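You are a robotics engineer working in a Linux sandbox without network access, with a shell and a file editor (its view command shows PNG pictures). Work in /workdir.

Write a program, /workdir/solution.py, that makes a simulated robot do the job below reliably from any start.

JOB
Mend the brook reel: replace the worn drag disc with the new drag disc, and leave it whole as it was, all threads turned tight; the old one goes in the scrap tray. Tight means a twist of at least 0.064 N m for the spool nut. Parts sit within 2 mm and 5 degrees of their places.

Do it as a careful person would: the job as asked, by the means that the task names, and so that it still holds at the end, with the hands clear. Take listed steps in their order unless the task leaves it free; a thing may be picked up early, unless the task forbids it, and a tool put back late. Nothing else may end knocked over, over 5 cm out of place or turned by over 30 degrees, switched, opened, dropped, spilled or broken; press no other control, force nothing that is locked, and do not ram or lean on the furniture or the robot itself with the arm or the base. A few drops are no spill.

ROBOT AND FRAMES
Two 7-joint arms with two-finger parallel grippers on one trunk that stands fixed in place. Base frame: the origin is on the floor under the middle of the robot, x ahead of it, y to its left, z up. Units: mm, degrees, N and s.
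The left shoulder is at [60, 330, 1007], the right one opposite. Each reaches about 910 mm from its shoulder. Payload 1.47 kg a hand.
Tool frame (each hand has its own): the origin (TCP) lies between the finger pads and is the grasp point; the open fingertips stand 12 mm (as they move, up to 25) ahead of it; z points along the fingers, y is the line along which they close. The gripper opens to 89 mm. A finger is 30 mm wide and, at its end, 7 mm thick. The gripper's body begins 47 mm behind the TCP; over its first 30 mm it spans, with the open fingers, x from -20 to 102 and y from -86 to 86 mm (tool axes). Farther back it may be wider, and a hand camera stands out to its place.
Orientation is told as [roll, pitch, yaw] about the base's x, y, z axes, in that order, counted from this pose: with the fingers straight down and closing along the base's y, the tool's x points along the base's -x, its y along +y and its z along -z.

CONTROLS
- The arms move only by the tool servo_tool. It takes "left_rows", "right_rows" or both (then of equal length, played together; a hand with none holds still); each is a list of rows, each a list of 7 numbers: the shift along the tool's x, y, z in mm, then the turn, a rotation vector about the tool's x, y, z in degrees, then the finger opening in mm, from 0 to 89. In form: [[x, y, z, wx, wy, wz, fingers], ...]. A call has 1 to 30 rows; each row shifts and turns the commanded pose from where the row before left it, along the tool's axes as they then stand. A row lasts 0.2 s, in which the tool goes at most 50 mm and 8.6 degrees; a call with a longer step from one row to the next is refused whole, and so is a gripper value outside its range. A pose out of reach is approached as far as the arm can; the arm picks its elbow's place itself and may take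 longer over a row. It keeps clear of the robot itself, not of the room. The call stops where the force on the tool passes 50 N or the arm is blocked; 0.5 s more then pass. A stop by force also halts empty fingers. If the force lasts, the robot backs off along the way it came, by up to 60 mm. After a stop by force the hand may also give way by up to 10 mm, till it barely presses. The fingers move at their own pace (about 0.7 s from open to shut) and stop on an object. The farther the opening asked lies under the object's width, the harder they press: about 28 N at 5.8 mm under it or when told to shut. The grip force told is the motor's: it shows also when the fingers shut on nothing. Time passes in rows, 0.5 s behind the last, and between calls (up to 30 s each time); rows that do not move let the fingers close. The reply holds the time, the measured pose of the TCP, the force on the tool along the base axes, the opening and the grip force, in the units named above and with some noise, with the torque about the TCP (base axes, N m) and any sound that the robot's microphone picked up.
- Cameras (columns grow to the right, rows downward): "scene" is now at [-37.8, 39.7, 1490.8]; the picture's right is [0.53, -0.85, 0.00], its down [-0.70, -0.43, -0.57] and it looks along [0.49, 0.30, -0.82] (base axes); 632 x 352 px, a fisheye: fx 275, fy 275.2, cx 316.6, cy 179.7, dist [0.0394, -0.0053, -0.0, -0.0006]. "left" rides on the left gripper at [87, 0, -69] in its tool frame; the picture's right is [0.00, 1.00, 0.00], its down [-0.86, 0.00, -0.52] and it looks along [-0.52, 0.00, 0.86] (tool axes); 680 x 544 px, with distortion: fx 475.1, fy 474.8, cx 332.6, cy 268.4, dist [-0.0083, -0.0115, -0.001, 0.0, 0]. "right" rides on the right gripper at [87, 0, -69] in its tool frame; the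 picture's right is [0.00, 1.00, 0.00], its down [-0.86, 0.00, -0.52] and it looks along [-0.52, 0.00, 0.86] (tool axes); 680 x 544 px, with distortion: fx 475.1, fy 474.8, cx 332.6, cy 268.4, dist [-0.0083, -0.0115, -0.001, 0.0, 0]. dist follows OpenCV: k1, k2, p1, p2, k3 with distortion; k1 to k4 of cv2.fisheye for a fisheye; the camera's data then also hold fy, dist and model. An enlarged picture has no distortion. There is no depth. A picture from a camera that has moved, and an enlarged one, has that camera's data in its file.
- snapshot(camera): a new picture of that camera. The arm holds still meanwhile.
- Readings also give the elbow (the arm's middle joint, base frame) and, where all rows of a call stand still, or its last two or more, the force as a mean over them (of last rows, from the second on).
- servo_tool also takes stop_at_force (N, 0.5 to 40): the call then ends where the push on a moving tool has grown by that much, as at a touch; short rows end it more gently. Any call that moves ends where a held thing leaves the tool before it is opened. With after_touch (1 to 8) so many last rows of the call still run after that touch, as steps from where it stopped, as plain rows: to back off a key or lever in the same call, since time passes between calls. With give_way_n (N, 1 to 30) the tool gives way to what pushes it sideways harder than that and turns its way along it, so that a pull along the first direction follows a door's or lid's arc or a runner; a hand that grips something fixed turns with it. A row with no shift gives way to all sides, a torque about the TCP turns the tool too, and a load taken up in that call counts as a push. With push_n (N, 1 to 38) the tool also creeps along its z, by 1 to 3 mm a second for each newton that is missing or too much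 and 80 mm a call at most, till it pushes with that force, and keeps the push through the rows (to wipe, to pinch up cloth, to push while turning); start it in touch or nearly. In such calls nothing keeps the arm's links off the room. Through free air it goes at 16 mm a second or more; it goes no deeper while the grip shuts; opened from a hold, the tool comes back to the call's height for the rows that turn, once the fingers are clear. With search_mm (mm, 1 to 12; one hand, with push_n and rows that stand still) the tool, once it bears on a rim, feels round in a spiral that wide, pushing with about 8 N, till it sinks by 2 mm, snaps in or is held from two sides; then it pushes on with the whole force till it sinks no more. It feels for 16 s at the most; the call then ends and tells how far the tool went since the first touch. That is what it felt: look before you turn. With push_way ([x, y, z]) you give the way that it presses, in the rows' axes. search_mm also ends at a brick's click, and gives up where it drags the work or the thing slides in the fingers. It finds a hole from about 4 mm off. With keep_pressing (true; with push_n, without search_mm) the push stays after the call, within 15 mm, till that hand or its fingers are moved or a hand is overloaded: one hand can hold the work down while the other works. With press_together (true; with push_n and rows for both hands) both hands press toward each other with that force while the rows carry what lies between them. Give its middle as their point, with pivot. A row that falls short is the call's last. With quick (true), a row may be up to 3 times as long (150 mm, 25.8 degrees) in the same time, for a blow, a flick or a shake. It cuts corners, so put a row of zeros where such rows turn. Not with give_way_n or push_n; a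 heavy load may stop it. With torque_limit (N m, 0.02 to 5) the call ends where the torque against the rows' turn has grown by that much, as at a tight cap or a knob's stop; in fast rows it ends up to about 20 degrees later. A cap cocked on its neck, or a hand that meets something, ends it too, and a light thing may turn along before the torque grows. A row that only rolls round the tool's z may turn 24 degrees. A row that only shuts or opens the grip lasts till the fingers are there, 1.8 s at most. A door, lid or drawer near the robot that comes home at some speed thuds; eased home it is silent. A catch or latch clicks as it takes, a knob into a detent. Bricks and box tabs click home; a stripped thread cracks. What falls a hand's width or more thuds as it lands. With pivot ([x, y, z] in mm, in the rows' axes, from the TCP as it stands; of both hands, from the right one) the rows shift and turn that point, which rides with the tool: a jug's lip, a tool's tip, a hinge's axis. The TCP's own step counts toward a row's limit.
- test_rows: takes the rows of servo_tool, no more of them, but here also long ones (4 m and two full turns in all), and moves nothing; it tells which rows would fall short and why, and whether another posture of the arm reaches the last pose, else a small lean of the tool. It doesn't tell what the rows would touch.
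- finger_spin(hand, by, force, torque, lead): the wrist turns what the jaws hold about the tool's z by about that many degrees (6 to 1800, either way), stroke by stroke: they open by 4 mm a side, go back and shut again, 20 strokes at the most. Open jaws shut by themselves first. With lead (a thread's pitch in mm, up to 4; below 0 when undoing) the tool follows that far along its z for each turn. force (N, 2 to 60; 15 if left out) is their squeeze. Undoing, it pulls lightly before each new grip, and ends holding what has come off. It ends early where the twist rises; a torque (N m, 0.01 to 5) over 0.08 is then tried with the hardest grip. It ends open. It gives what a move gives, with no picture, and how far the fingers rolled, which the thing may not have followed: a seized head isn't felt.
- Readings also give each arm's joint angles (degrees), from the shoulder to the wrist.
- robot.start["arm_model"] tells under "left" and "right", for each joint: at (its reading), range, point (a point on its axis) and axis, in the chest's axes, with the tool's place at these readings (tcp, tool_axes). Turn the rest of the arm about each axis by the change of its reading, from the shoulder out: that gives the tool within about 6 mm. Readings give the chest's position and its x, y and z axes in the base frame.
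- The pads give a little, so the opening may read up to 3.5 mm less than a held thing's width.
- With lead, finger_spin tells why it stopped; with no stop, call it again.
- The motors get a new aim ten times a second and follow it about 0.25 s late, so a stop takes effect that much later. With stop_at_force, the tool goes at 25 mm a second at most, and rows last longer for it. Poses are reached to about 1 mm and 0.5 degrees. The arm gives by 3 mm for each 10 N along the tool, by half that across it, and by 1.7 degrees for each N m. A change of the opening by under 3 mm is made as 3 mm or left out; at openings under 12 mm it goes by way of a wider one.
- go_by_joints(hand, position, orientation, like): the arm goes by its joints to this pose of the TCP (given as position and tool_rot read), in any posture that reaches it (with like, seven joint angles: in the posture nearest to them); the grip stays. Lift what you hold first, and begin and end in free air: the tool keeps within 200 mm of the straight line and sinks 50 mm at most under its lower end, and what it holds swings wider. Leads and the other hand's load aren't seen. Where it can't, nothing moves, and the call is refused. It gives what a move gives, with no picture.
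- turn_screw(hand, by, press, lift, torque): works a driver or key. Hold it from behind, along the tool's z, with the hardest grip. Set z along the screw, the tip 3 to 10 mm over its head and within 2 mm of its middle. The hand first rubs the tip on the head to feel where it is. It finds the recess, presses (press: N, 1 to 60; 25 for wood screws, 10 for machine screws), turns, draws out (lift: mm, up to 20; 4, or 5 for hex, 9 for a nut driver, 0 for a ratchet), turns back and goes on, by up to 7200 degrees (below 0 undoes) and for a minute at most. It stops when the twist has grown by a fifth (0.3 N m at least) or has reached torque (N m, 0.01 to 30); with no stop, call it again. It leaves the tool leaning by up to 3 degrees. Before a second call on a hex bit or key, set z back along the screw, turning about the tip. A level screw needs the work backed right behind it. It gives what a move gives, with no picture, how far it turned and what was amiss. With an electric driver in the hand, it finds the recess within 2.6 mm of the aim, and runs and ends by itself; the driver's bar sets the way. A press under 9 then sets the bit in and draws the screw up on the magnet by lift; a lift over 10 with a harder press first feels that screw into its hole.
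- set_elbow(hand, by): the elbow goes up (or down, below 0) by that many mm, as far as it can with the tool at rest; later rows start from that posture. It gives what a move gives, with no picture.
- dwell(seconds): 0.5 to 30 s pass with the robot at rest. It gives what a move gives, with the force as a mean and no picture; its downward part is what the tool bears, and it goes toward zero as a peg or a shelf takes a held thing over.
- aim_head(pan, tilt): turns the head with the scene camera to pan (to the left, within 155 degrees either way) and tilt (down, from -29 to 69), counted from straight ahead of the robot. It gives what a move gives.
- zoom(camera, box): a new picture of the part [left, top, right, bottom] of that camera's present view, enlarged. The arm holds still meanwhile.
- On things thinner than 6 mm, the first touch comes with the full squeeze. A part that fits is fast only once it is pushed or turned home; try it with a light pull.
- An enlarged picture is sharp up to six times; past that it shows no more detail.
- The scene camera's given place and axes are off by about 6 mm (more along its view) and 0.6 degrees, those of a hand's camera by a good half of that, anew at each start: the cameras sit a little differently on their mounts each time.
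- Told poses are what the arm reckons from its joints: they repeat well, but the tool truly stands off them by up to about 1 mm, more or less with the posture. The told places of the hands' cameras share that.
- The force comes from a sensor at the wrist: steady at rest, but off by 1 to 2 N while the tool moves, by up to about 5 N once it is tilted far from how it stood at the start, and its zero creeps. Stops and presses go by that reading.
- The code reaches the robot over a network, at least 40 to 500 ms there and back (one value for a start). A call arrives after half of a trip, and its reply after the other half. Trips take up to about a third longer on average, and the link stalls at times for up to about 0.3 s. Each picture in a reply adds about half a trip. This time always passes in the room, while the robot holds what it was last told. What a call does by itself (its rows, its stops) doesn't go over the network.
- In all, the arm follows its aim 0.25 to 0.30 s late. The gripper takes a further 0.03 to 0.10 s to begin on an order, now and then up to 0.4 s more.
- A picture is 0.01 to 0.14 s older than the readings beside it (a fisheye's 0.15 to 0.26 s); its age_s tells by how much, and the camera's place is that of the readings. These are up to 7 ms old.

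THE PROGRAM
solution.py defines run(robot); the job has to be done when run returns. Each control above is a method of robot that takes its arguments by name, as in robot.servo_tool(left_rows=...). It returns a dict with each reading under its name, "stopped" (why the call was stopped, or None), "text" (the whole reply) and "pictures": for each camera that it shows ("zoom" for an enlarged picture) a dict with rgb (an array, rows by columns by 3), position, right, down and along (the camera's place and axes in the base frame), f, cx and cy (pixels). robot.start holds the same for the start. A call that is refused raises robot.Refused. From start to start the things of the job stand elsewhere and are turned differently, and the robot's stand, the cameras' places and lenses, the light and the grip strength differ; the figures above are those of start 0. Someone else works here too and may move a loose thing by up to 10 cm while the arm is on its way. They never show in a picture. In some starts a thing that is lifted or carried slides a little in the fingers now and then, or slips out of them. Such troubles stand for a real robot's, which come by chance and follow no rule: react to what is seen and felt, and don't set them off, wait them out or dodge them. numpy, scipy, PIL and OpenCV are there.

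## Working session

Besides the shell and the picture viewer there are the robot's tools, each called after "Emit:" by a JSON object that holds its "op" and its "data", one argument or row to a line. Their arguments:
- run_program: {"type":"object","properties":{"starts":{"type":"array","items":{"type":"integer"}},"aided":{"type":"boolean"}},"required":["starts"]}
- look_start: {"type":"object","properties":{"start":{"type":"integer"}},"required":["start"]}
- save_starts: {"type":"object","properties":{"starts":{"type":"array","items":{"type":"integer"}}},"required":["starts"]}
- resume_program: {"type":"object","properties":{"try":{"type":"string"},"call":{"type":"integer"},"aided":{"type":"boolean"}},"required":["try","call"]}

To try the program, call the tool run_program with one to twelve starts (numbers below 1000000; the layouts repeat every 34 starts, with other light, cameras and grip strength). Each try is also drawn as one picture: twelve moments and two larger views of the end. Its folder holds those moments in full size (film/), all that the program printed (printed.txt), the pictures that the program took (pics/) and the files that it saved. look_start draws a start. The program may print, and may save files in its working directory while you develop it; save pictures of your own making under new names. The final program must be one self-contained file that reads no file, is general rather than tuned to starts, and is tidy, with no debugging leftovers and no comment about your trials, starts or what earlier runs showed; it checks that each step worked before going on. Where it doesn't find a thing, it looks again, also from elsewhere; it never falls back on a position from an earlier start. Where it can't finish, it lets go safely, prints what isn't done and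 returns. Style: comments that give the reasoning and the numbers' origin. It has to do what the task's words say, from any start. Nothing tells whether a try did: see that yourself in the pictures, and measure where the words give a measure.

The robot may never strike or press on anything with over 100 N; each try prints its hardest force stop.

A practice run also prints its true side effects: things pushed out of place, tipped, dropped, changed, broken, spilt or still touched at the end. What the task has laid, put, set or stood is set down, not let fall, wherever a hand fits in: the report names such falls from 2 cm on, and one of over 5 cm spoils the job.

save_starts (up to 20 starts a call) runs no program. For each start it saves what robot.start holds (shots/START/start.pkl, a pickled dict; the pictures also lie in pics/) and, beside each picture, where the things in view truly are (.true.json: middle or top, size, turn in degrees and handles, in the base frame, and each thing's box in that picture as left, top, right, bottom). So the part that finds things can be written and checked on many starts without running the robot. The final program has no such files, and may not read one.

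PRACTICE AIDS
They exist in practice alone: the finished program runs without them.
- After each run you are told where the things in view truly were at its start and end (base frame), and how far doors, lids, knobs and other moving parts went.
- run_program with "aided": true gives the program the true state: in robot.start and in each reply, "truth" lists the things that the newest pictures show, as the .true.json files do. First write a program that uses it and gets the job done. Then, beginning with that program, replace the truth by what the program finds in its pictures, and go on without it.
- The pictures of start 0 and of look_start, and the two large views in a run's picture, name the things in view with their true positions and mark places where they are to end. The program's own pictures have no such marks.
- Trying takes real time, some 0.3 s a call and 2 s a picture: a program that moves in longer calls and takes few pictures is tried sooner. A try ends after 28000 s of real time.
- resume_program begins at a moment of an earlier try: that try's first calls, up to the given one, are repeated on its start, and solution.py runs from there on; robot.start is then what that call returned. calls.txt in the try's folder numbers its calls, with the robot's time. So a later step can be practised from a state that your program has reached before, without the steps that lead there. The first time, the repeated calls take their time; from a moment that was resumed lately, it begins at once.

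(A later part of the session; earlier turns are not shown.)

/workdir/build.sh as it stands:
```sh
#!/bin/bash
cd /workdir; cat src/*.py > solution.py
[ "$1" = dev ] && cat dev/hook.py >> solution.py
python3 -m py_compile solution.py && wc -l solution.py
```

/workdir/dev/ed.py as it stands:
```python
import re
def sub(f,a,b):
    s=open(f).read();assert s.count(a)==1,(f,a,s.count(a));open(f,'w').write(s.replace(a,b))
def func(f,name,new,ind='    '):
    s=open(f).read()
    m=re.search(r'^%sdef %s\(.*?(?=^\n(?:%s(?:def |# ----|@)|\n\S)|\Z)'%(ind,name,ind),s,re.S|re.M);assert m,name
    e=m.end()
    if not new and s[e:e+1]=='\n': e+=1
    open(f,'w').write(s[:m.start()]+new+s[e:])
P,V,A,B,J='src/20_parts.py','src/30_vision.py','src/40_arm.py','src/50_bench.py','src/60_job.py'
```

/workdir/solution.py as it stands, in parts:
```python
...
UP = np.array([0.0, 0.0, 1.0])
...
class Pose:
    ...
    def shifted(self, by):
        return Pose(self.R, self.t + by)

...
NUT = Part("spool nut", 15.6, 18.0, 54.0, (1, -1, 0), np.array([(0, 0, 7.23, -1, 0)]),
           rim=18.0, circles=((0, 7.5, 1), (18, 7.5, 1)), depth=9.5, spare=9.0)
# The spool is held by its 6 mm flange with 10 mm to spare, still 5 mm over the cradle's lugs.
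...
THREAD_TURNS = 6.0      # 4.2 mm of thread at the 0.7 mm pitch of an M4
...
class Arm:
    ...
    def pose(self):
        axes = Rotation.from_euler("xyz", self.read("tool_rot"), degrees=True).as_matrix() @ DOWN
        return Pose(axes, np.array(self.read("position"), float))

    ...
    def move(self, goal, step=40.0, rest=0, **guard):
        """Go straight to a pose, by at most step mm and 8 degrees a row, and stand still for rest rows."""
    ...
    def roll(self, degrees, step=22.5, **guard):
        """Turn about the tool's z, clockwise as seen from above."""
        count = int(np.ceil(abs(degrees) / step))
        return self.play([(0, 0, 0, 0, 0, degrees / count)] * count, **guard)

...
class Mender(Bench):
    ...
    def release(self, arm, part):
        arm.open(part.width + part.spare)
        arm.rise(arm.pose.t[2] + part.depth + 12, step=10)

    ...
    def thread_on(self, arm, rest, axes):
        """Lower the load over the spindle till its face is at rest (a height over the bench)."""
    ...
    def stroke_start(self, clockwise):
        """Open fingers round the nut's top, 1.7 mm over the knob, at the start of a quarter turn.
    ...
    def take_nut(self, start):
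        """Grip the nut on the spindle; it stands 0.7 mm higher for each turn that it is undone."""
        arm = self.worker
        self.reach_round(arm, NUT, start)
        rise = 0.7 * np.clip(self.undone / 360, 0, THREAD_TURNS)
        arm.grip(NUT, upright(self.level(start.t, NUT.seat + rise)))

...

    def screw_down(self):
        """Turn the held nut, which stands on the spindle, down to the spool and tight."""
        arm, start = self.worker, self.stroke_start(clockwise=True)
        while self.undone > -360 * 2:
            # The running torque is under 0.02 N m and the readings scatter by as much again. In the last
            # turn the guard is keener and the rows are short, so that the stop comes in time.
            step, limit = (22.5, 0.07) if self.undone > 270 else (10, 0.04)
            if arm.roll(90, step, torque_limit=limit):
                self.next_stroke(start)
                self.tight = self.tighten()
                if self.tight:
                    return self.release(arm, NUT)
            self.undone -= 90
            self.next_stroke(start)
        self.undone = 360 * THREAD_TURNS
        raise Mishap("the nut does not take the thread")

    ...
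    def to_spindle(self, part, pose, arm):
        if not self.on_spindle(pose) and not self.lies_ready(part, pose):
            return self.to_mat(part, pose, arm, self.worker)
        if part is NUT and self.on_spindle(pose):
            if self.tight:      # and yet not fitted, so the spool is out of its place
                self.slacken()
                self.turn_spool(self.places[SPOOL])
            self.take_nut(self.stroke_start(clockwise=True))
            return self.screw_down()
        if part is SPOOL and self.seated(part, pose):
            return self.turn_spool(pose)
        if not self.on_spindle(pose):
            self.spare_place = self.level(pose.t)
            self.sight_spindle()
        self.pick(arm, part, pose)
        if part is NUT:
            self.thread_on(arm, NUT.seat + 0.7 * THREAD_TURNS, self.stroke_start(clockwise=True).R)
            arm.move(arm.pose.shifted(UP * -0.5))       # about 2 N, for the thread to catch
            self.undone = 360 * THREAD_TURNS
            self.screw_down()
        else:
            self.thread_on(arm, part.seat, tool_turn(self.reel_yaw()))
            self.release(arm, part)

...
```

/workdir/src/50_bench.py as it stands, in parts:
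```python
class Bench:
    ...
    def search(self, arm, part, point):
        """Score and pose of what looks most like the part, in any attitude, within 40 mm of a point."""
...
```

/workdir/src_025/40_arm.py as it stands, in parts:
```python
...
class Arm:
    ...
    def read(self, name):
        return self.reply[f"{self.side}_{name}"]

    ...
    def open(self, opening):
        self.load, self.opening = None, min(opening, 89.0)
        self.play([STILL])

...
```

```bash
cd /workdir; for s in 71 76 79 81; do n=$(grep -n "^> screw_down" runs/025_start$s/log.txt | head -1 | cut -d: -f1); sed -n "$((n-4)),$((n+9))p" runs/025_start$s/log.txt | grep "#" | sed 's/servo t[0-9.]* //' | cut -c1-150; echo; done; cat > dev/t57.py <<'E'
import re,glob
for d in sorted(glob.glob('runs/02[345]_start*')):
    L=open(d+'/log.txt').read().split('\n')
    k=[i for i,l in enumerate(L) if l.startswith('> screw_down')]
    if not k: continue
    z=[];sp=[]
    for l in L[k[0]:]:
        m=re.search(r'\] \[[-\d.]+, [-\d.]+, ([\d.]+)\] \[.*F\[[-\d.]+, [-\d.]+, ([-\d.]+)\]',l)
        if m: z.append((float(m[1]),float(m[2])))
        m=re.search(r'reel spool \d+ -?\d+ \d+ (-?\d+)',l)
        if m: sp.append(int(m[1]))
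        if l.startswith('< screw_down') or l.startswith('> release'): break
    print(d[5:],[a for a,_ in z[:5]],'F',z[0][1],'late',sorted(a for a,_ in z[8:])[len(z[8:])//2] if z[8:] else '','sp',min(sp,default=''),max(sp,default=''))
E
python3 dev/t57.py
```

```text
    #338 r n9 [ 0.2 -1.2  6.6  0.   0.   0. ] [710.3, -54.9, 804.6] [0.4, -0.1, 0.3] F[-1.0, -0.2, 3.1] T0.02 w16.0/25.8 J7 -158 
    #339 r n1 [ 0.  -0.   0.5  0.   0.   0. ] [710.2, -54.7, 804.6] [0.0, -0.2, 0.3] F[0.6, 0.6, 2.9] T0.0 w16.0/25.8 J7 -158 
    #340 r n4 [ 0.  0.  0.  0.  0. 90.] [710.3, -54.8, 804.5] [-0.1, -0.1, -89.4] F[-1.8, -1.2, 4.4] T0.01 w16.0/25.6 J7 -73 
    #341 r n7 [  0.3  -0.5  -0.4   0.    0.  -89.6] [709.6, -55.8, 802.2] [0.0, 0.1, 0.1] F[0.1, 0.0, -0.1] T0.01 w16.0/25.9 J7 -157 
    #342 r n4 [ 0.  0.  0.  0.  0. 90.] [709.9, -55.2, 801.9] [0.0, 0.1, -90.0] F[0.1, 0.5, -0.3] T0.0 w16.0/26.3 J7 -73 
    #343 r n7 [  0.   -0.3  -1.7   0.    0.  -90.2] [709.8, -56.1, 804.1] [0.0, 0.0, 0.3] F[0.2, 0.5, 0.2] T0.02 w16.0/25.8 J7 -158 
    #344 r n4 [ 0.  0.  0.  0.  0. 90.] [709.7, -55.3, 804.1] [0.0, 0.0, -89.8] F[-0.4, 1.5, 0.2] T0.02 w16.0/26.2 J7 -73 

    #304 r n8 [0.3 0.5 6.3 0.  0.  0. ] [708.4, -56.0, 802.7] [0.1, 0.0, 0.8] F[-0.2, -0.6, 0.5] T0.0 w16.0/25.2 J7 -160 ['stopped in row 8 (right han
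    #305 r n1 [ 0.  -0.   0.5  0.   0.   0. ] [708.4, -56.1, 802.7] [0.2, 0.0, 0.8] F[-0.5, -0.2, 0.3] T0.0 w16.0/25.1 J7 -160 
    #306 r n4 [ 0.  0.  0.  0.  0. 90.] [708.4, -55.7, 802.7] [0.3, 0.0, -89.3] F[0.6, 1.4, 0.9] T0.01 w16.0/25.0 J7 -74 
    #307 r n7 [  0.   -0.4  -0.4   0.    0.  -89.9] [708.1, -55.8, 802.6] [0.1, -0.2, 0.4] F[-0.4, -0.3, 0.0] T0.0 w16.0/26.0 J7 -159 
    #308 r n4 [ 0.  0.  0.  0.  0. 90.] [708.6, -55.8, 802.5] [-0.1, -0.1, -89.8] F[0.5, 1.2, -0.2] T0.01 w16.0/26.1 J7 -74 
    #309 r n7 [  0.   -0.4  -0.5   0.    0.  -90.4] [708.5, -56.5, 803.1] [-0.1, 0.1, 0.8] F[0.1, 0.4, 0.1] T0.02 w16.0/26.4 J7 -160 
    #310 r n4 [ 0.  0.  0.  0.  0. 90.] [708.4, -56.5, 803.1] [0.0, -0.1, -89.2] F[0.1, 0.1, -0.1] T0.01 w16.0/26.3 J7 -75 

    #301 r n12 [ 0.3 -0.1  9.2  0.   0.   0. ] [709.6, -54.1, 804.4] [-0.2, -0.3, 0.2] F[-0.2, 0.3, 0.2] T0.01 w16.0/26.0 J7 -156 ['stopped in row 12 
    #302 r n1 [0.  0.  0.5 0.  0.  0. ] [709.6, -54.2, 804.4] [-0.1, -0.3, 0.2] F[-0.6, 0.2, 0.0] T0.01 w16.0/26.0 J7 -156 
    #303 r n4 [ 0.  0.  0.  0.  0. 90.] [709.9, -54.1, 804.3] [-0.1, -0.1, -90.0] F[-0.2, 0.6, 0.0] T0.01 w16.0/26.1 J7 -71 
    #304 r n7 [  0.   -0.3  -0.5   0.    0.  -90.3] [709.5, -54.5, 804.2] [-0.2, -0.2, 0.2] F[-0.5, 0.5, -0.2] T0.02 w16.0/26.0 J7 -156 
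    #305 r n4 [ 0.  0.  0.  0.  0. 90.] [709.2, -54.4, 804.2] [0.1, 0.1, -89.7] F[-0.7, 0.5, -0.5] T0.01 w16.0/25.6 J7 -71 
    #306 r n7 [ -0.3  -0.   -0.5   0.    0.  -90. ] [710.1, -55.0, 805.1] [0.0, 0.0, 0.5] F[-0.9, -0.1, -0.4] T0.01 w16.0/25.9 J7 -156 
    #307 r n4 [ 0.  0.  0.  0.  0. 90.] [710.6, -54.7, 804.8] [0.0, 0.0, -89.6] F[-0.7, -0.3, -0.2] T-0.01 w16.0/25.9 J7 -72 

    #241 l n10 [0.5 0.6 7.9 0.  0.  0. ] [710.8, 94.9, 805.0] [0.1, 0.0, 90.2] F[-0.4, 0.1, 1.1] T0.01 w15.6/27.8 J7 -76 ['stopped in row 10 (left han
    #242 l n1 [ 0.  -0.   0.5  0.   0.   0. ] [710.8, 94.9, 805.0] [0.1, 0.0, 90.2] F[-0.6, -0.2, 0.8] T0.01 w15.6/27.6 J7 -76 
    #243 l n4 [ 0.  0.  0.  0.  0. 90.] [710.3, 93.9, 804.7] [-0.1, -0.1, -0.1] F[-0.2, -0.1, 1.3] T0.02 w15.6/27.9 J7 -159 
    #244 l n7 [  0.    0.    0.    0.    0.  -90.3] [710.7, 95.0, 804.3] [0.0, 0.2, 90.7] F[0.0, -0.8, 0.2] T0.01 w15.6/25.5 J7 -74 
    #245 l n4 [ 0.  0.  0.  0.  0. 90.] [710.3, 94.8, 804.2] [-0.1, -0.1, 0.5] F[0.0, 0.0, 0.6] T0.0 w15.6/25.6 J7 -159 
    #246 l n7 [  0.    0.   -0.5   0.    0.  -89.7] [710.6, 94.5, 805.2] [0.0, 0.1, 90.1] F[0.1, -0.4, 0.4] T0.01 w15.6/25.6 J7 -75 
    #247 l n4 [ 0.  0.  0.  0.  0. 90.] [710.6, 95.1, 805.0] [0.0, -0.1, 0.4] F[-0.2, -0.3, 0.3] T0.01 w15.6/25.5 J7 -159 

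023_start20 [804.6, 804.9, 804.7, 805.3, 805.1] F 0.8 late 805.9 sp -130 -126
023_start24 [807.0, 806.2, 806.1, 806.5, 806.2] F -0.8 late 806.4 sp -130 -126
023_start25 [804.1, 804.1, 803.9, 805.0, 804.8] F 1.1 late 805.3 sp -131 -126
023_start26 [804.0, 803.1, 803.0, 804.7, 804.4] F 1.2 late 804.6 sp -130 -126
023_start27 [804.2, 804.7, 804.6, 805.1, 804.9] F 0.2 late 805.7 sp -128 -123
023_start28 [804.3, 804.3, 804.0, 804.9, 804.9] F 1.9 late 805.5 sp -132 -127
023_start29 [804.4, 804.2, 804.5, 805.4, 805.2] F 0.7 late 805.3 sp -130 -127
023_start30 [805.6, 802.9, 803.7, 804.5, 804.3] F 4.6 late 804.9 sp -139 -129
023_start31 [804.5, 804.4, 804.3, 804.8, 804.7] F 0.5 late 805.1 sp -128 -125
023_start32 [804.4, 804.4, 804.1, 804.4, 806.0] F 0.8 late 805.7 sp -129 -126
023_start9 [804.4, 804.8, 804.6, 804.9, 804.9] F 0.5 late 805.6 sp -130 -127
024_start39 [802.7, 802.7, 802.8, 803.6, 803.6] F 2.1 late 804.1 sp -121 -78
024_start43 [804.7, 805.1, 804.9, 804.7, 804.6] F 1.5 late 805.2 sp -130 -127
024_start44 [804.1, 804.1, 804.0, 804.7, 804.6] F 2.1 late 805.1 sp -129 -126
024_start46 [805.0, 805.0, 804.9, 805.2, 805.3] F -0.7 late 805.8 sp -130 -127
024_start48 [804.7, 800.7, 800.7, 803.4, 803.2] F 4.4 late 805.2 sp -138 -124
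024_start54 [804.6, 804.5, 804.5, 805.4, 805.3] F 3.3 late 805.5 sp -142 -139
024_start56 [804.2, 803.6, 803.7, 805.4, 805.3] F 0.8 late 805.5 sp -134 -128
024_start69 [804.6, 804.5, 804.3, 805.0, 804.8] F 0.7 late 805.2 sp -129 -125
025_start71 [804.5, 802.2, 801.9, 804.1, 804.1] F 4.4 late 805.3 sp -93 -39
025_start72 [803.7, 803.8, 803.7, 804.5, 804.3] F 0.8 late 805.5 sp -130 -127
025_start73 [804.1, 804.0, 803.9, 804.1, 803.9] F 0.0 late 805.3 sp -130 -127
025_start74 [804.4, 804.6, 804.7, 804.9, 804.6] F 0.7 late 805.5 sp -121 -118
025_start75 [803.9, 803.6, 803.4, 804.4, 804.2] F 1.3 late 804.7 sp -122 -118
025_start76 [802.7, 802.6, 802.5, 803.1, 803.1] F 0.9 late 803.8 sp -133 -130
025_start77 [803.9, 803.7, 803.8, 804.7, 804.6] F 1.6 late 805.0 sp -120 -117
025_start78 [804.3, 804.9, 804.7, 805.0, 804.8] F -0.4 late 805.1 sp -131 -128
025_start79 [804.3, 804.2, 804.2, 805.1, 804.8] F 0.0 late 805.4 sp -131 -129
025_start80 [804.6, 804.5, 804.4, 804.8, 804.6] F 0.0 late 805.6 sp -140 -137
025_start81 [804.7, 804.3, 804.2, 805.2, 805.0] F 1.3 late 805.3 sp -121 -117
025_start82 [803.9, 803.7, 803.9, 804.6, 804.6] F 1.0 late 805.2 sp -130 -127
```

```bash
cd /workdir; cp solution.py solution_026.py; python3 - <<'E'
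exec(open('dev/ed.py').read())
sub(P,"depth=9.5, spare=9.0","depth=9.0, spare=9.0")
sub(J,'''    def screw_down(self):
        """Turn the held nut, which stands on the spindle, down to the spool and tight."""
        arm, start = self.worker, self.stroke_start(clockwise=True)
''','''    def start_nut(self):
        """Set the held nut on the spindle and give it a first stroke.

        The fingers then leave straight upward: at this depth they would catch the spool's knob on the way back.
        """
        arm = self.worker
        self.thread_on(arm, NUT.seat + 0.7 * THREAD_TURNS, self.stroke_start(clockwise=True).R)
        arm.move(arm.pose.shifted(UP * -0.5))       # about 2 N, for the thread to catch
        self.undone = 360 * THREAD_TURNS - 90
        arm.roll(90, torque_limit=0.07)
        self.release(arm, NUT)

    def screw_down(self):
        """Turn the nut, which stands on the spindle, down to the spool and tight."""
        arm, start = self.worker, self.stroke_start(clockwise=True)
        self.take_nut(start)
''')
sub(J,'''            self.take_nut(self.stroke_start(clockwise=True))
            return self.screw_down()''','''            return self.screw_down()''')
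sub(J,'''            self.thread_on(arm, NUT.seat + 0.7 * THREAD_TURNS, self.stroke_start(clockwise=True).R)
            arm.move(arm.pose.shifted(UP * -0.5))       # about 2 N, for the thread to catch
            self.undone = 360 * THREAD_TURNS
            self.screw_down()''','''            self.start_nut()
            self.screw_down()''')
E
./build.sh dev; sed -n '/def to_spindle/,/def turn_spool/p' solution.py
```

```text
1546 solution.py
    def to_spindle(self, part, pose, arm):
        if not self.on_spindle(pose) and not self.lies_ready(part, pose):
            return self.to_mat(part, pose, arm, self.worker)
        if part is NUT and self.on_spindle(pose):
            if self.tight:      # and yet not fitted, so the spool is out of its place
                self.slacken()
                self.turn_spool(self.places[SPOOL])
            return self.screw_down()
        if part is SPOOL and self.seated(part, pose):
            return self.turn_spool(pose)
        if not self.on_spindle(pose):
            self.spare_place = self.level(pose.t)
            self.sight_spindle()
        self.pick(arm, part, pose)
        if part is NUT:
            self.start_nut()
            self.screw_down()
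        else:
            self.thread_on(arm, part.seat, tool_turn(self.reel_yaw()))
            self.release(arm, part)

    def turn_spool(self, pose):
```

Emit:
{"op": "run_program", "data": {
  "starts": [71,68,83,84,85,86,87,88],
  "aided": true
}}

```text
start 71: the program ran to its end; ended at 558 s after 325 calls; force stops 0; side effects: none; picture: runs/027_start71/film.png
truly, at the start (base frame, mm): new drag disc middle [555.0, -106.0, 734.0], turned 72.0 degrees; reel spool middle [710.0, -55.0, 759.0], turned -130.0 degrees; spool nut middle [710.0, -55.0, 775.0], turned -90.0 degrees; scrap tray top [694.0, 175.0, 734.0], turned -89.0 degrees; paste tub middle [610.0, 340.0, 746.0], turned -78.0 degrees; scrap tray middle [694.0, 175.0, 741.0], turned -89.0 degrees; exhaust header middle [616.0, -405.0, 745.0], turned -80.0 degrees; leader packet middle [700.0, 334.0, 744.0], turned -98.0 degrees; reel frame middle [716.0, -55.0, 754.0], turned -90.0 degrees; roll cage middle [700.0, -390.0, 753.0], turned -85.0 degrees
truly, at the end (base frame, mm): reel spool middle [709.0, -55.0, 759.0], turned -130.0 degrees; spool nut middle [709.0, -55.0, 775.0], turned 86.0 degrees; worn drag disc middle [695.0, 176.0, 738.0], turned -68.0 degrees; scrap tray top [694.0, 175.0, 734.0], turned -89.0 degrees; paste tub middle [610.0, 340.0, 746.0], turned -78.0 degrees; exhaust header middle [616.0, -405.0, 745.0], turned -80.0 degrees; wind deflector middle [615.0, -484.0, 739.0], turned -104.0 degrees; leader packet middle [700.0, 334.0, 744.0], turned -98.0 degrees; roll cage middle [700.0, -390.0, 753.0], turned -85.0 degrees; brown carton back bottom flap middle [604.0, 540.0, 741.0], turned to 0.0 degrees (shut 90.0, open 0.0); racing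 seat middle [700.0, -475.0, 747.0], turned -100.0 degrees; scrap tray middle [694.0, 175.0, 741.0], turned -89.0 degrees; small wing middle [608.0, -570.0, 738.0], turned -95.0 degrees; brown carton back wall middle [685.0, 540.0, 741.0], turned to 178.0 degrees (shut 90.0, open 0.0); fuel tank middle [700.0, -560.0, 737.0], turned -82.0 degrees; nymph case middle [800.0, 338.0, 743.0], turned -84.0 degrees
truly, parts that move: brown carton right bottom flap turns from 90 (shut) to 0 (open) degrees: -0 at the start, -0 to -0 on the way, -0 at the end; brown carton back bottom flap turns from 90 (shut) to 0 (open) degrees: 0 at the start, 0 to 0 on the way, 0 at the end; brown carton right wall turns from 90 (shut) to 0 (open) degrees: 2 at the start, 2 to 2 on the way, 2 at the end; brown carton back wall turns from 90 (shut) to 0 (open) degrees: 178 at the start, 178 to 178 on the way, 178 at the end; brown carton right top flap turns from 90 (shut) to 0 (open) degrees: -0 at the start, -0 to -0 on the way, -0 at the end; brown carton back top flap turns from 90 (shut) to 0 (open) degrees: 0 at the start, 0 to 0 on the way, 0 at the end
The reel is mended.
real s 840 cpu 15

start 68: the program ran to its end; ended at 542 s after 347 calls; force stops 0; side effects: none; picture: runs/027_start68/film.png
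truly, at the start (base frame, mm): new drag disc middle [662.0, -185.0, 734.0], turned 69.0 degrees; reel spool middle [710.0, -55.0, 759.0], turned -130.0 degrees; spool nut middle [710.0, -55.0, 775.0], turned -90.0 degrees; scrap tray top [649.0, 141.0, 734.0], turned -73.0 degrees; scrap tray middle [649.0, 141.0, 741.0], turned -73.0 degrees; paste tub middle [610.0, 340.0, 746.0], turned -78.0 degrees; exhaust header middle [616.0, -405.0, 745.0], turned -80.0 degrees; leader packet middle [700.0, 334.0, 744.0], turned -98.0 degrees
truly, at the end (base frame, mm): reel spool middle [710.0, -55.0, 759.0], turned -132.0 degrees; spool nut middle [710.0, -55.0, 775.0], turned 70.0 degrees; worn drag disc middle [652.0, 142.0, 738.0], turned -71.0 degrees; scrap tray top [649.0, 141.0, 734.0], turned -73.0 degrees; paste tub middle [610.0, 340.0, 746.0], turned -78.0 degrees; exhaust header middle [616.0, -405.0, 745.0], turned -80.0 degrees; wind deflector middle [615.0, -484.0, 739.0], turned -104.0 degrees; leader packet middle [700.0, 334.0, 744.0], turned -98.0 degrees; roll cage middle [700.0, -390.0, 753.0], turned -85.0 degrees; brown carton back bottom flap middle [604.0, 540.0, 741.0], turned to 0.0 degrees (shut 90.0, open 0.0); scrap tray middle [649.0, 141.0, 741.0], turned -73.0 degrees; racing seat middle [700.0, -475.0, 747.0], turned -100.0 degrees; small wing middle [608.0, -570.0, 738.0], turned -95.0 degrees; brown carton back wall middle [685.0, 540.0, 741.0], turned to 178.0 degrees (shut 90.0, open 0.0); fuel tank middle [700.0, -560.0, 737.0], turned -82.0 degrees; nymph case middle [800.0, 338.0, 743.0], turned -84.0 degrees
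truly, parts that move: brown carton right bottom flap turns from 90 (shut) to 0 (open) degrees: -0 at the start, -0 to -0 on the way, -0 at the end; brown carton back bottom flap turns from 90 (shut) to 0 (open) degrees: 0 at the start, 0 to 0 on the way, 0 at the end; brown carton right wall turns from 90 (shut) to 0 (open) degrees: 2 at the start, 2 to 2 on the way, 2 at the end; brown carton back wall turns from 90 (shut) to 0 (open) degrees: 178 at the start, 178 to 178 on the way, 178 at the end; brown carton right top flap turns from 90 (shut) to 0 (open) degrees: -0 at the start, -0 to -0 on the way, -0 at the end
Trying again: the spool nut is not in the fingers.
The reel is mended.
real s 806 cpu 15

start 83: the program ran to its end; ended at 612 s after 395 calls; force stops 0; side effects: none; picture: runs/027_start83/film.png
truly, at the start (base frame, mm): new drag disc middle [713.0, -186.0, 734.0], turned -106.0 degrees; reel spool middle [710.0, -55.0, 759.0], turned -130.0 degrees; spool nut middle [710.0, -55.0, 775.0], turned -90.0 degrees; scrap tray top [666.0, 108.0, 734.0], turned -80.0 degrees; paste tub middle [610.0, 340.0, 746.0], turned -78.0 degrees; scrap tray middle [666.0, 108.0, 741.0], turned -80.0 degrees; exhaust header middle [616.0, -405.0, 745.0], turned -80.0 degrees; leader packet middle [700.0, 334.0, 744.0], turned -98.0 degrees
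truly, at the end (base frame, mm): reel spool middle [710.0, -55.0, 759.0], turned -133.0 degrees; spool nut middle [710.0, -55.0, 775.0], turned 76.0 degrees; worn drag disc middle [668.0, 108.0, 738.0], turned -68.0 degrees; scrap tray top [666.0, 108.0, 734.0], turned -80.0 degrees; paste tub middle [610.0, 340.0, 746.0], turned -78.0 degrees; exhaust header middle [616.0, -405.0, 745.0], turned -80.0 degrees; wind deflector middle [615.0, -484.0, 739.0], turned -104.0 degrees; leader packet middle [700.0, 334.0, 744.0], turned -98.0 degrees; roll cage middle [700.0, -390.0, 753.0], turned -85.0 degrees; brown carton back bottom flap middle [604.0, 540.0, 741.0], turned to 0.0 degrees (shut 90.0, open 0.0); racing seat middle [700.0, -475.0, 747.0], turned -100.0 degrees; small wing middle [608.0, -570.0, 738.0], turned -95.0 degrees; scrap tray middle [666.0, 108.0, 741.0], turned -80.0 degrees; brown carton back wall middle [685.0, 540.0, 741.0], turned to 178.0 degrees (shut 90.0, open 0.0); fuel tank middle [700.0, -560.0, 737.0], turned -82.0 degrees; nymph case middle [800.0, 338.0, 743.0], turned -84.0 degrees
truly, parts that move: brown carton right bottom flap turns from 90 (shut) to 0 (open) degrees: -0 at the start, -0 to -0 on the way, -0 at the end; brown carton back bottom flap turns from 90 (shut) to 0 (open) degrees: 0 at the start, 0 to 0 on the way, 0 at the end; brown carton right wall turns from 90 (shut) to 0 (open) degrees: 2 at the start, 2 to 2 on the way, 2 at the end; brown carton back wall turns from 90 (shut) to 0 (open) degrees: 178 at the start, 178 to 178 on the way, 178 at the end; brown carton back top flap turns from 90 (shut) to 0 (open) degrees: 0 at the start, 0 to 0 on the way, 0 at the end
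Trying again: the worn drag disc is not in the fingers.
Trying again: the worn drag disc is not in the fingers.
The reel is mended.
real s 953 cpu 23

start 84: the program ran to its end; ended at 527 s after 328 calls; force stops 0; side effects: none; picture: runs/027_start84/film.png
truly, at the start (base frame, mm): new drag disc middle [701.0, -182.0, 734.0], turned -125.0 degrees; reel spool middle [710.0, 45.0, 759.0], turned -130.0 degrees; spool nut middle [710.0, 45.0, 775.0], turned -90.0 degrees; scrap tray top [680.0, 254.0, 734.0], turned -82.0 degrees; scrap tray middle [680.0, 254.0, 741.0], turned -82.0 degrees; paste tub middle [610.0, 440.0, 746.0], turned -78.0 degrees; reel frame middle [716.0, 45.0, 754.0], turned -90.0 degrees
truly, at the end (base frame, mm): reel spool middle [712.0, 45.0, 759.0], turned -131.0 degrees; spool nut middle [711.0, 45.0, 775.0], turned -166.0 degrees; worn drag disc middle [682.0, 256.0, 738.0], turned -79.0 degrees; scrap tray top [680.0, 254.0, 734.0], turned -82.0 degrees; exhaust header middle [616.0, -305.0, 745.0], turned -80.0 degrees; wind deflector middle [615.0, -384.0, 739.0], turned -104.0 degrees; paste tub middle [610.0, 440.0, 746.0], turned -78.0 degrees; small wing middle [608.0, -470.0, 738.0], turned -95.0 degrees; scrap tray middle [680.0, 254.0, 741.0], turned -82.0 degrees; roll cage middle [700.0, -290.0, 753.0], turned -85.0 degrees; racing seat middle [700.0, -375.0, 747.0], turned -100.0 degrees; leader packet middle [700.0, 434.0, 744.0], turned -98.0 degrees; fuel tank middle [700.0, -460.0, 737.0], turned -82.0 degrees; thin wheel middle [795.0, -377.0, 751.0], turned -90.0 degrees; parachute pack middle [795.0, -290.0, 739.0], turned -75.0 degrees; brown carton back bottom flap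 middle [604.0, 640.0, 741.0], turned to 0.0 degrees (shut 90.0, open 0.0)
truly, parts that move: brown carton back bottom flap turns from 90 (shut) to 0 (open) degrees: 0 at the start, 0 to 0 on the way, 0 at the end; brown carton right wall turns from 90 (shut) to 0 (open) degrees: 2 at the start, 2 to 2 on the way, 2 at the end; brown carton right top flap turns from 90 (shut) to 0 (open) degrees: -0 at the start, -0 to -0 on the way, -0 at the end
The reel is mended.
real s 824 cpu 15

start 85: the program ran to its end; ended at 621 s after 361 calls; force stops 0; side effects: none; picture: runs/027_start85/film.png
truly, at the start (base frame, mm): new drag disc middle [710.0, -136.0, 734.0], turned -70.0 degrees; reel spool middle [710.0, -55.0, 759.0], turned -130.0 degrees; spool nut middle [710.0, -55.0, 775.0], turned -90.0 degrees; scrap tray top [676.0, 154.0, 734.0], turned -75.0 degrees; paste tub middle [610.0, 340.0, 746.0], turned -78.0 degrees; scrap tray middle [676.0, 154.0, 741.0], turned -75.0 degrees; leader packet middle [700.0, 334.0, 744.0], turned -98.0 degrees; exhaust header middle [616.0, -405.0, 745.0], turned -80.0 degrees
truly, at the end (base frame, mm): reel spool middle [710.0, -54.0, 759.0], turned -128.0 degrees; spool nut middle [710.0, -55.0, 775.0], turned 74.0 degrees; worn drag disc middle [679.0, 156.0, 738.0], turned -69.0 degrees; scrap tray top [677.0, 154.0, 734.0], turned -75.0 degrees; paste tub middle [610.0, 340.0, 746.0], turned -78.0 degrees; exhaust header middle [616.0, -405.0, 745.0], turned -80.0 degrees; wind deflector middle [615.0, -484.0, 739.0], turned -104.0 degrees; leader packet middle [700.0, 334.0, 744.0], turned -98.0 degrees; roll cage middle [700.0, -390.0, 753.0], turned -85.0 degrees;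 brown carton back bottom flap middle [604.0, 540.0, 741.0], turned to 0.0 degrees (shut 90.0, open 0.0); scrap tray middle [677.0, 154.0, 741.0], turned -75.0 degrees; racing seat middle [700.0, -475.0, 747.0], turned -100.0 degrees; small wing middle [608.0, -570.0, 738.0], turned -95.0 degrees; brown carton back wall middle [685.0, 540.0, 741.0], turned to 178.0 degrees (shut 90.0, open 0.0); fuel tank middle [700.0, -560.0, 737.0], turned -82.0 degrees; nymph case middle [800.0, 338.0, 743.0], turned -84.0 degrees
truly, parts that move: brown carton right bottom flap turns from 90 (shut) to 0 (open) degrees: -0 at the start, -0 to -0 on the way, -0 at the end; brown carton back bottom flap turns from 90 (shut) to 0 (open) degrees: 0 at the start, 0 to 0 on the way, 0 at the end; brown carton right wall turns from 90 (shut) to 0 (open) degrees: 2 at the start, 2 to 2 on the way, 2 at the end; brown carton back wall turns from 90 (shut) to 0 (open) degrees: 178 at the start, 178 to 178 on the way, 178 at the end; brown carton back top flap turns from 90 (shut) to 0 (open) degrees: 0 at the start, 0 to 0 on the way, 0 at the end
The reel is mended.
real s 908 cpu 17

start 86: the program ran to its end; ended at 539 s after 296 calls; force stops 0; side effects: none; picture: runs/027_start86/film.png
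truly, at the start (base frame, mm): new drag disc middle [637.0, 18.0, 734.0], turned -73.0 degrees; reel spool middle [710.0, 145.0, 759.0], turned -130.0 degrees; spool nut middle [710.0, 145.0, 775.0], turned -90.0 degrees; scrap tray top [682.0, 345.0, 734.0], turned -74.0 degrees; scrap tray middle [682.0, 345.0, 741.0], turned -74.0 degrees; paste tub middle [610.0, 540.0, 746.0], turned -78.0 degrees; reel frame middle [716.0, 145.0, 754.0], turned -90.0 degrees; leader packet middle [700.0, 534.0, 744.0], turned -98.0 degrees; exhaust header middle [616.0, -205.0, 745.0], turned -80.0 degrees
truly, at the end (base frame, mm): reel spool middle [710.0, 145.0, 759.0], turned -128.0 degrees; spool nut middle [710.0, 145.0, 775.0], turned 179.0 degrees; worn drag disc middle [684.0, 345.0, 738.0], turned -74.0 degrees; scrap tray top [682.0, 345.0, 734.0], turned -74.0 degrees; small wing middle [608.0, -370.0, 738.0], turned -95.0 degrees; wind deflector middle [615.0, -284.0, 739.0], turned -104.0 degrees; exhaust header middle [616.0, -205.0, 745.0], turned -80.0 degrees; scrap tray middle [682.0, 345.0, 741.0], turned -74.0 degrees; racing seat middle [700.0, -275.0, 747.0], turned -100.0 degrees; fuel tank middle [700.0, -360.0, 737.0], turned -82.0 degrees; paste tub middle [610.0, 540.0, 746.0], turned -78.0 degrees; roll cage middle [700.0, -190.0, 753.0], turned -85.0 degrees; leader packet middle [700.0, 534.0, 744.0], turned -98.0 degrees; reel frame middle [716.0, 145.0, 754.0], turned -91.0 degrees; thin wheel middle [795.0, -349.0, 751.0], turned -90.0 degrees; thin wheel middle [795.0, -277.0, 751.0], turned -90.0 degrees
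truly, parts that move: brown carton right wall turns from 90 (shut) to 0 (open) degrees: 2 at the start, 2 to 2 on the way, 2 at the end
The reel is mended.
real s 792 cpu 15

start 87: the program ran to its end; ended at 563 s after 322 calls; force stops 0; side effects: none; picture: runs/027_start87/film.png
truly, at the start (base frame, mm): new drag disc middle [739.0, -162.0, 734.0], turned -20.0 degrees; reel spool middle [710.0, 45.0, 759.0], turned -130.0 degrees; spool nut middle [710.0, 45.0, 775.0], turned -90.0 degrees; scrap tray top [699.0, 193.0, 734.0], turned -50.0 degrees; exhaust header middle [616.0, -305.0, 745.0], turned -80.0 degrees; roll cage middle [700.0, -290.0, 753.0], turned -85.0 degrees; scrap tray middle [699.0, 193.0, 741.0], turned -50.0 degrees; wind deflector middle [615.0, -384.0, 739.0], turned -104.0 degrees; paste tub middle [610.0, 440.0, 746.0], turned -78.0 degrees; reel frame middle [716.0, 45.0, 754.0], turned -90.0 degrees; racing seat middle [700.0, -375.0, 747.0], turned -100.0 degrees; leader packet middle [700.0, 434.0, 744.0], turned -98.0 degrees
truly, at the end (base frame, mm): reel spool middle [710.0, 45.0, 759.0], turned -131.0 degrees; spool nut middle [710.0, 45.0, 775.0], turned -172.0 degrees; worn drag disc middle [701.0, 194.0, 738.0], turned -87.0 degrees; scrap tray top [700.0, 193.0, 734.0], turned -50.0 degrees; exhaust header middle [616.0, -305.0, 745.0], turned -80.0 degrees; wind deflector middle [615.0, -384.0, 739.0], turned -104.0 degrees; paste tub middle [610.0, 440.0, 746.0], turned -78.0 degrees; small wing middle [608.0, -470.0, 738.0], turned -95.0 degrees; roll cage middle [700.0, -290.0, 753.0], turned -85.0 degrees; racing seat middle [700.0, -375.0, 747.0], turned -100.0 degrees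; leader packet middle [700.0, 434.0, 744.0], turned -98.0 degrees; fuel tank middle [700.0, -460.0, 737.0], turned -82.0 degrees; scrap tray middle [700.0, 193.0, 741.0], turned -50.0 degrees; thin wheel middle [795.0, -377.0, 751.0], turned -90.0 degrees; parachute pack middle [795.0, -290.0, 739.0], turned -75.0 degrees; brown carton back bottom flap middle [604.0, 640.0, 741.0], turned to 0.0 degrees (shut 90.0, open 0.0)
truly, parts that move: brown carton right bottom flap turns from 90 (shut) to 0 (open) degrees: -0 at the start, -0 to -0 on the way, -0 at the end; brown carton back bottom flap turns from 90 (shut) to 0 (open) degrees: 0 at the start, 0 to 0 on the way, 0 at the end; brown carton right wall turns from 90 (shut) to 0 (open) degrees: 2 at the start, 2 to 2 on the way, 2 at the end
The reel is mended.
real s 837 cpu 15

start 88: the program ran to its end; ended at 560 s after 308 calls; force stops 0; side effects: none; picture: runs/027_start88/film.png
truly, at the start (base frame, mm): new drag disc middle [733.0, -207.0, 734.0], turned -42.0 degrees; reel spool middle [710.0, -55.0, 759.0], turned -130.0 degrees; spool nut middle [710.0, -55.0, 775.0], turned -90.0 degrees; scrap tray top [630.0, 71.0, 734.0], turned -104.0 degrees; scrap tray middle [630.0, 71.0, 741.0], turned -104.0 degrees; exhaust header middle [616.0, -405.0, 745.0], turned -80.0 degrees; paste tub middle [610.0, 340.0, 746.0], turned -78.0 degrees; roll cage middle [700.0, -390.0, 753.0], turned -85.0 degrees; wind deflector middle [615.0, -484.0, 739.0], turned -104.0 degrees; reel frame middle [716.0, -55.0, 754.0], turned -90.0 degrees; leader packet middle [700.0, 334.0, 744.0], turned -98.0 degrees
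truly, at the end (base frame, mm): new drag disc middle [710.0, -54.0, 746.0], turned -32.0 degrees; reel spool middle [710.0, -55.0, 759.0], turned -133.0 degrees; spool nut middle [710.0, -55.0, 775.0], turned 79.0 degrees; worn drag disc middle [632.0, 72.0, 738.0], turned -70.0 degrees; scrap tray top [630.0, 71.0, 734.0], turned -104.0 degrees; paste tub middle [610.0, 340.0, 746.0], turned -78.0 degrees; exhaust header middle [616.0, -405.0, 745.0], turned -80.0 degrees; wind deflector middle [615.0, -484.0, 739.0], turned -104.0 degrees; leader packet middle [700.0, 334.0, 744.0], turned -98.0 degrees; roll cage middle [700.0, -390.0, 753.0], turned -85.0 degrees; brown carton back bottom flap middle [604.0, 540.0, 741.0], turned to 0.0 degrees (shut 90.0, open 0.0); racing seat middle [700.0, -475.0, 747.0], turned -100.0 degrees; small wing middle [608.0, -570.0, 738.0], turned -95.0 degrees; brown carton back wall middle [685.0, 540.0, 741.0], turned to 178.0 degrees (shut 90.0, open 0.0); scrap tray middle [630.0, 71.0, 741.0], turned -104.0 degrees; fuel tank middle [700.0, -560.0, 737.0], turned -82.0 degrees
truly, parts that move: brown carton right bottom flap turns from 90 (shut) to 0 (open) degrees: -0 at the start, -0 to -0 on the way, -0 at the end; brown carton back bottom flap turns from 90 (shut) to 0 (open) degrees: 0 at the start, 0 to 0 on the way, 0 at the end; brown carton right wall turns from 90 (shut) to 0 (open) degrees: 2 at the start, 2 to 2 on the way, 2 at the end; brown carton back wall turns from 90 (shut) to 0 (open) degrees: 178 at the start, 178 to 178 on the way, 178 at the end
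The reel is mended.
real s 851 cpu 15
```

```bash
cd /workdir; python3 dev/sum.py 027 | cut -c1-300; sed -i 's/02\[345\]/027/' dev/t57.py; python3 dev/t57.py; for s in 84 83 88; do echo; grep -n "TRUE\|^> tighten\|^> screw_down\|^> release" runs/027_start$s/log.txt | tail -9 | cut -c1-150;  grep -m2 "^< calibrate" runs/027_start$s/log.txt | tail -1; done
```

```text
68 h5 h5 [254 pick Mishap('the spool nut is not in the fingers')]->618 8 739 89 0 h6 sp-130/-91 tw335:7 10 11 13 g25.9 END 710 -55 759 -132 0 | 717 -55 754 -91 0
71 h5 h5 h7 sp-129/-90 tw313:8 11 10 6 13 g25.2 END 709 -55 759 -130 0 | 716 -55 754 -91 0
83 [154 carry Mishap('the worn drag disc is not in the fingers')]->690 35 734 -79 0 [172 pick Mishap('the worn drag disc is not in the fingers')]->642 5 734 -78 0 h5 h5 h7 sp-129/-91 tw369:2 2 0 1 2 2 2 3 1 g19.2 tw383:7 8 12 9 3 8 9 7 2 g20.0 END 710 -55 759 -133 0 | 717 -55 754 -91 0
84 h5 h5 h7 sp-130/-90 tw316:8 10 4 10 11 12 10 4 9 g25.7 END 712 45 759 -131 0 | 718 45 754 -91 0
85 h8 h5 h6 sp-131/-90 tw317:9 11 12 14 g26.3 sp-128/-90 tw349:8 9 10 13 g24.9 END 710 -54 759 -128 0 | 717 -55 754 -91 0
86 h4 h5 h6 sp-129/-90 tw284:7 9 10 11 17 g24.9 END 710 145 759 -128 0 | 716 145 754 -91 0
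87 h5 h6 h6 sp-129/-90 tw310:7 10 13 g25.4 END 710 45 759 -131 0 | 717 45 754 -91 0
88 h5 h5 h6 sp-129/-89 tw296:10 11 17 g24.6 END 710 -55 759 -133 0 | 717 -55 754 -91 0
027_start68 [820.6, 805.2, 805.2, 805.0, 805.4] F 0.3 late 805.5 sp -132 -129
027_start71 [820.3, 804.9, 805.2, 805.0, 805.6] F -0.6 late 805.5 sp -131 -128
027_start83 [820.8, 805.3, 805.4, 805.2, 805.6] F 0.1 late 805.7 sp -133 -128
027_start84 [820.8, 805.3, 804.9, 804.8, 805.1] F -0.4 late 805.6 sp -132 -128
027_start85 [820.2, 804.8, 805.0, 805.1, 805.5] F -0.1 late 805.2 sp -134 -131
027_start86 [820.6, 820.3, 805.0, 805.1, 805.0] F 0.2 late 805.1 sp -130 -125
027_start87 [820.6, 805.7, 805.3, 805.4, 805.6] F -0.4 late 806.1 sp -131 -128
027_start88 [821.2, 805.7, 805.7, 805.7, 805.0] F 0.5 late 805.7 sp -133 -129

979:      TRUE new drag disc 712 45 747 -93 1; reel spool 711 45 760 -131 1; spool nut 711 45 776 -153 1; reel frame 718 45 755 -92 1
981:      TRUE spool nut 711 45 776 -157 1; reel frame 718 45 755 -91 1
984:      TRUE new drag disc 711 46 747 -93 1; spool nut 711 45 776 -158 1; reel frame 718 45 755 -92 1
986:      TRUE new drag disc 712 46 747 -93 1; spool nut 711 45 776 -163 1
988:      TRUE spool nut 711 45 776 -167 1
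991:      TRUE new drag disc 712 46 746 -93 0; reel spool 712 45 760 -131 0; spool nut 712 46 776 -167 0; reel frame 718 45 754 -92 0
993:      TRUE reel spool 712 46 760 -132 0
995:> release left nut
997:      TRUE reel spool 712 45 759 -131 0; spool nut 711 45 775 -166 0; reel frame 718 45 754 -91 0
< calibrate [-2.8 -1.  -8. ] [-6.5  1.4  1.1] P(710.5 45.6 766.6 y-130.0 t0.0) 0.045

1167:      TRUE new drag disc 710 -55 746 -111 0; reel spool 710 -55 759 -133 0; spool nut 710 -55 775 86 0; reel frame 717 -55 754 -92 0
1169:      TRUE spool nut 710 -55 775 81 0
1171:      TRUE spool nut 710 -55 775 77 0
1173:      TRUE spool nut 710 -55 775 76 0; reel frame 717 -55 754 -91 0
1175:      TRUE spool nut 710 -55 775 77 0
1177:      TRUE spool nut 710 -55 775 76 0
1181:      TRUE reel frame 717 -55 754 -92 0
1183:> release right nut
1185:      TRUE reel frame 717 -55 754 -91 0
< calibrate [-0.9  0.4  0.6] [ 4.7 -1.   2.8] P(710.9 -55.9 766.7 y-130.4 t0.0) 0.047

932:      TRUE new drag disc 710 -55 746 -31 0; reel frame 716 -55 754 -90 0
934:      TRUE new drag disc 710 -55 746 -29 0; reel spool 710 -55 759 -131 0; spool nut 710 -56 775 97 0; reel frame 717 -56 754 -88 0
936:      TRUE new drag disc 710 -55 746 -31 0; reel spool 710 -55 759 -132 0; spool nut 710 -55 775 95 0; reel frame 717 -55 754 -90 0
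937:> tighten 
939:      TRUE new drag disc 710 -54 746 -32 0; reel spool 710 -55 759 -133 0; spool nut 710 -55 775 89 0; reel frame 717 -55 754 -92 0
941:      TRUE spool nut 710 -55 775 83 0
943:      TRUE spool nut 710 -55 775 78 0; reel frame 716 -55 754 -92 0
945:> release right nut
947:      TRUE spool nut 710 -55 775 79 0; reel frame 717 -55 754 -91 0
< calibrate [ 3.1 -0.9  1.2] [-1.7 -4.8 -1.6] P(710.1 -55.7 766.5 y-130.0 t0.0) 0.072
```

```bash
cd /workdir; ./build.sh; cp -r src src_028; cp solution.py solution_028.py; awk 'length>120' solution.py; grep -c "open(" solution.py; grep -n "open(\|truth" solution.py
```

```text
1485 solution.py
3
685:    def open(self, opening):
1133:        arm.open(part.width + part.spare)
1207:            arm.open(part.width + part.spare)
```

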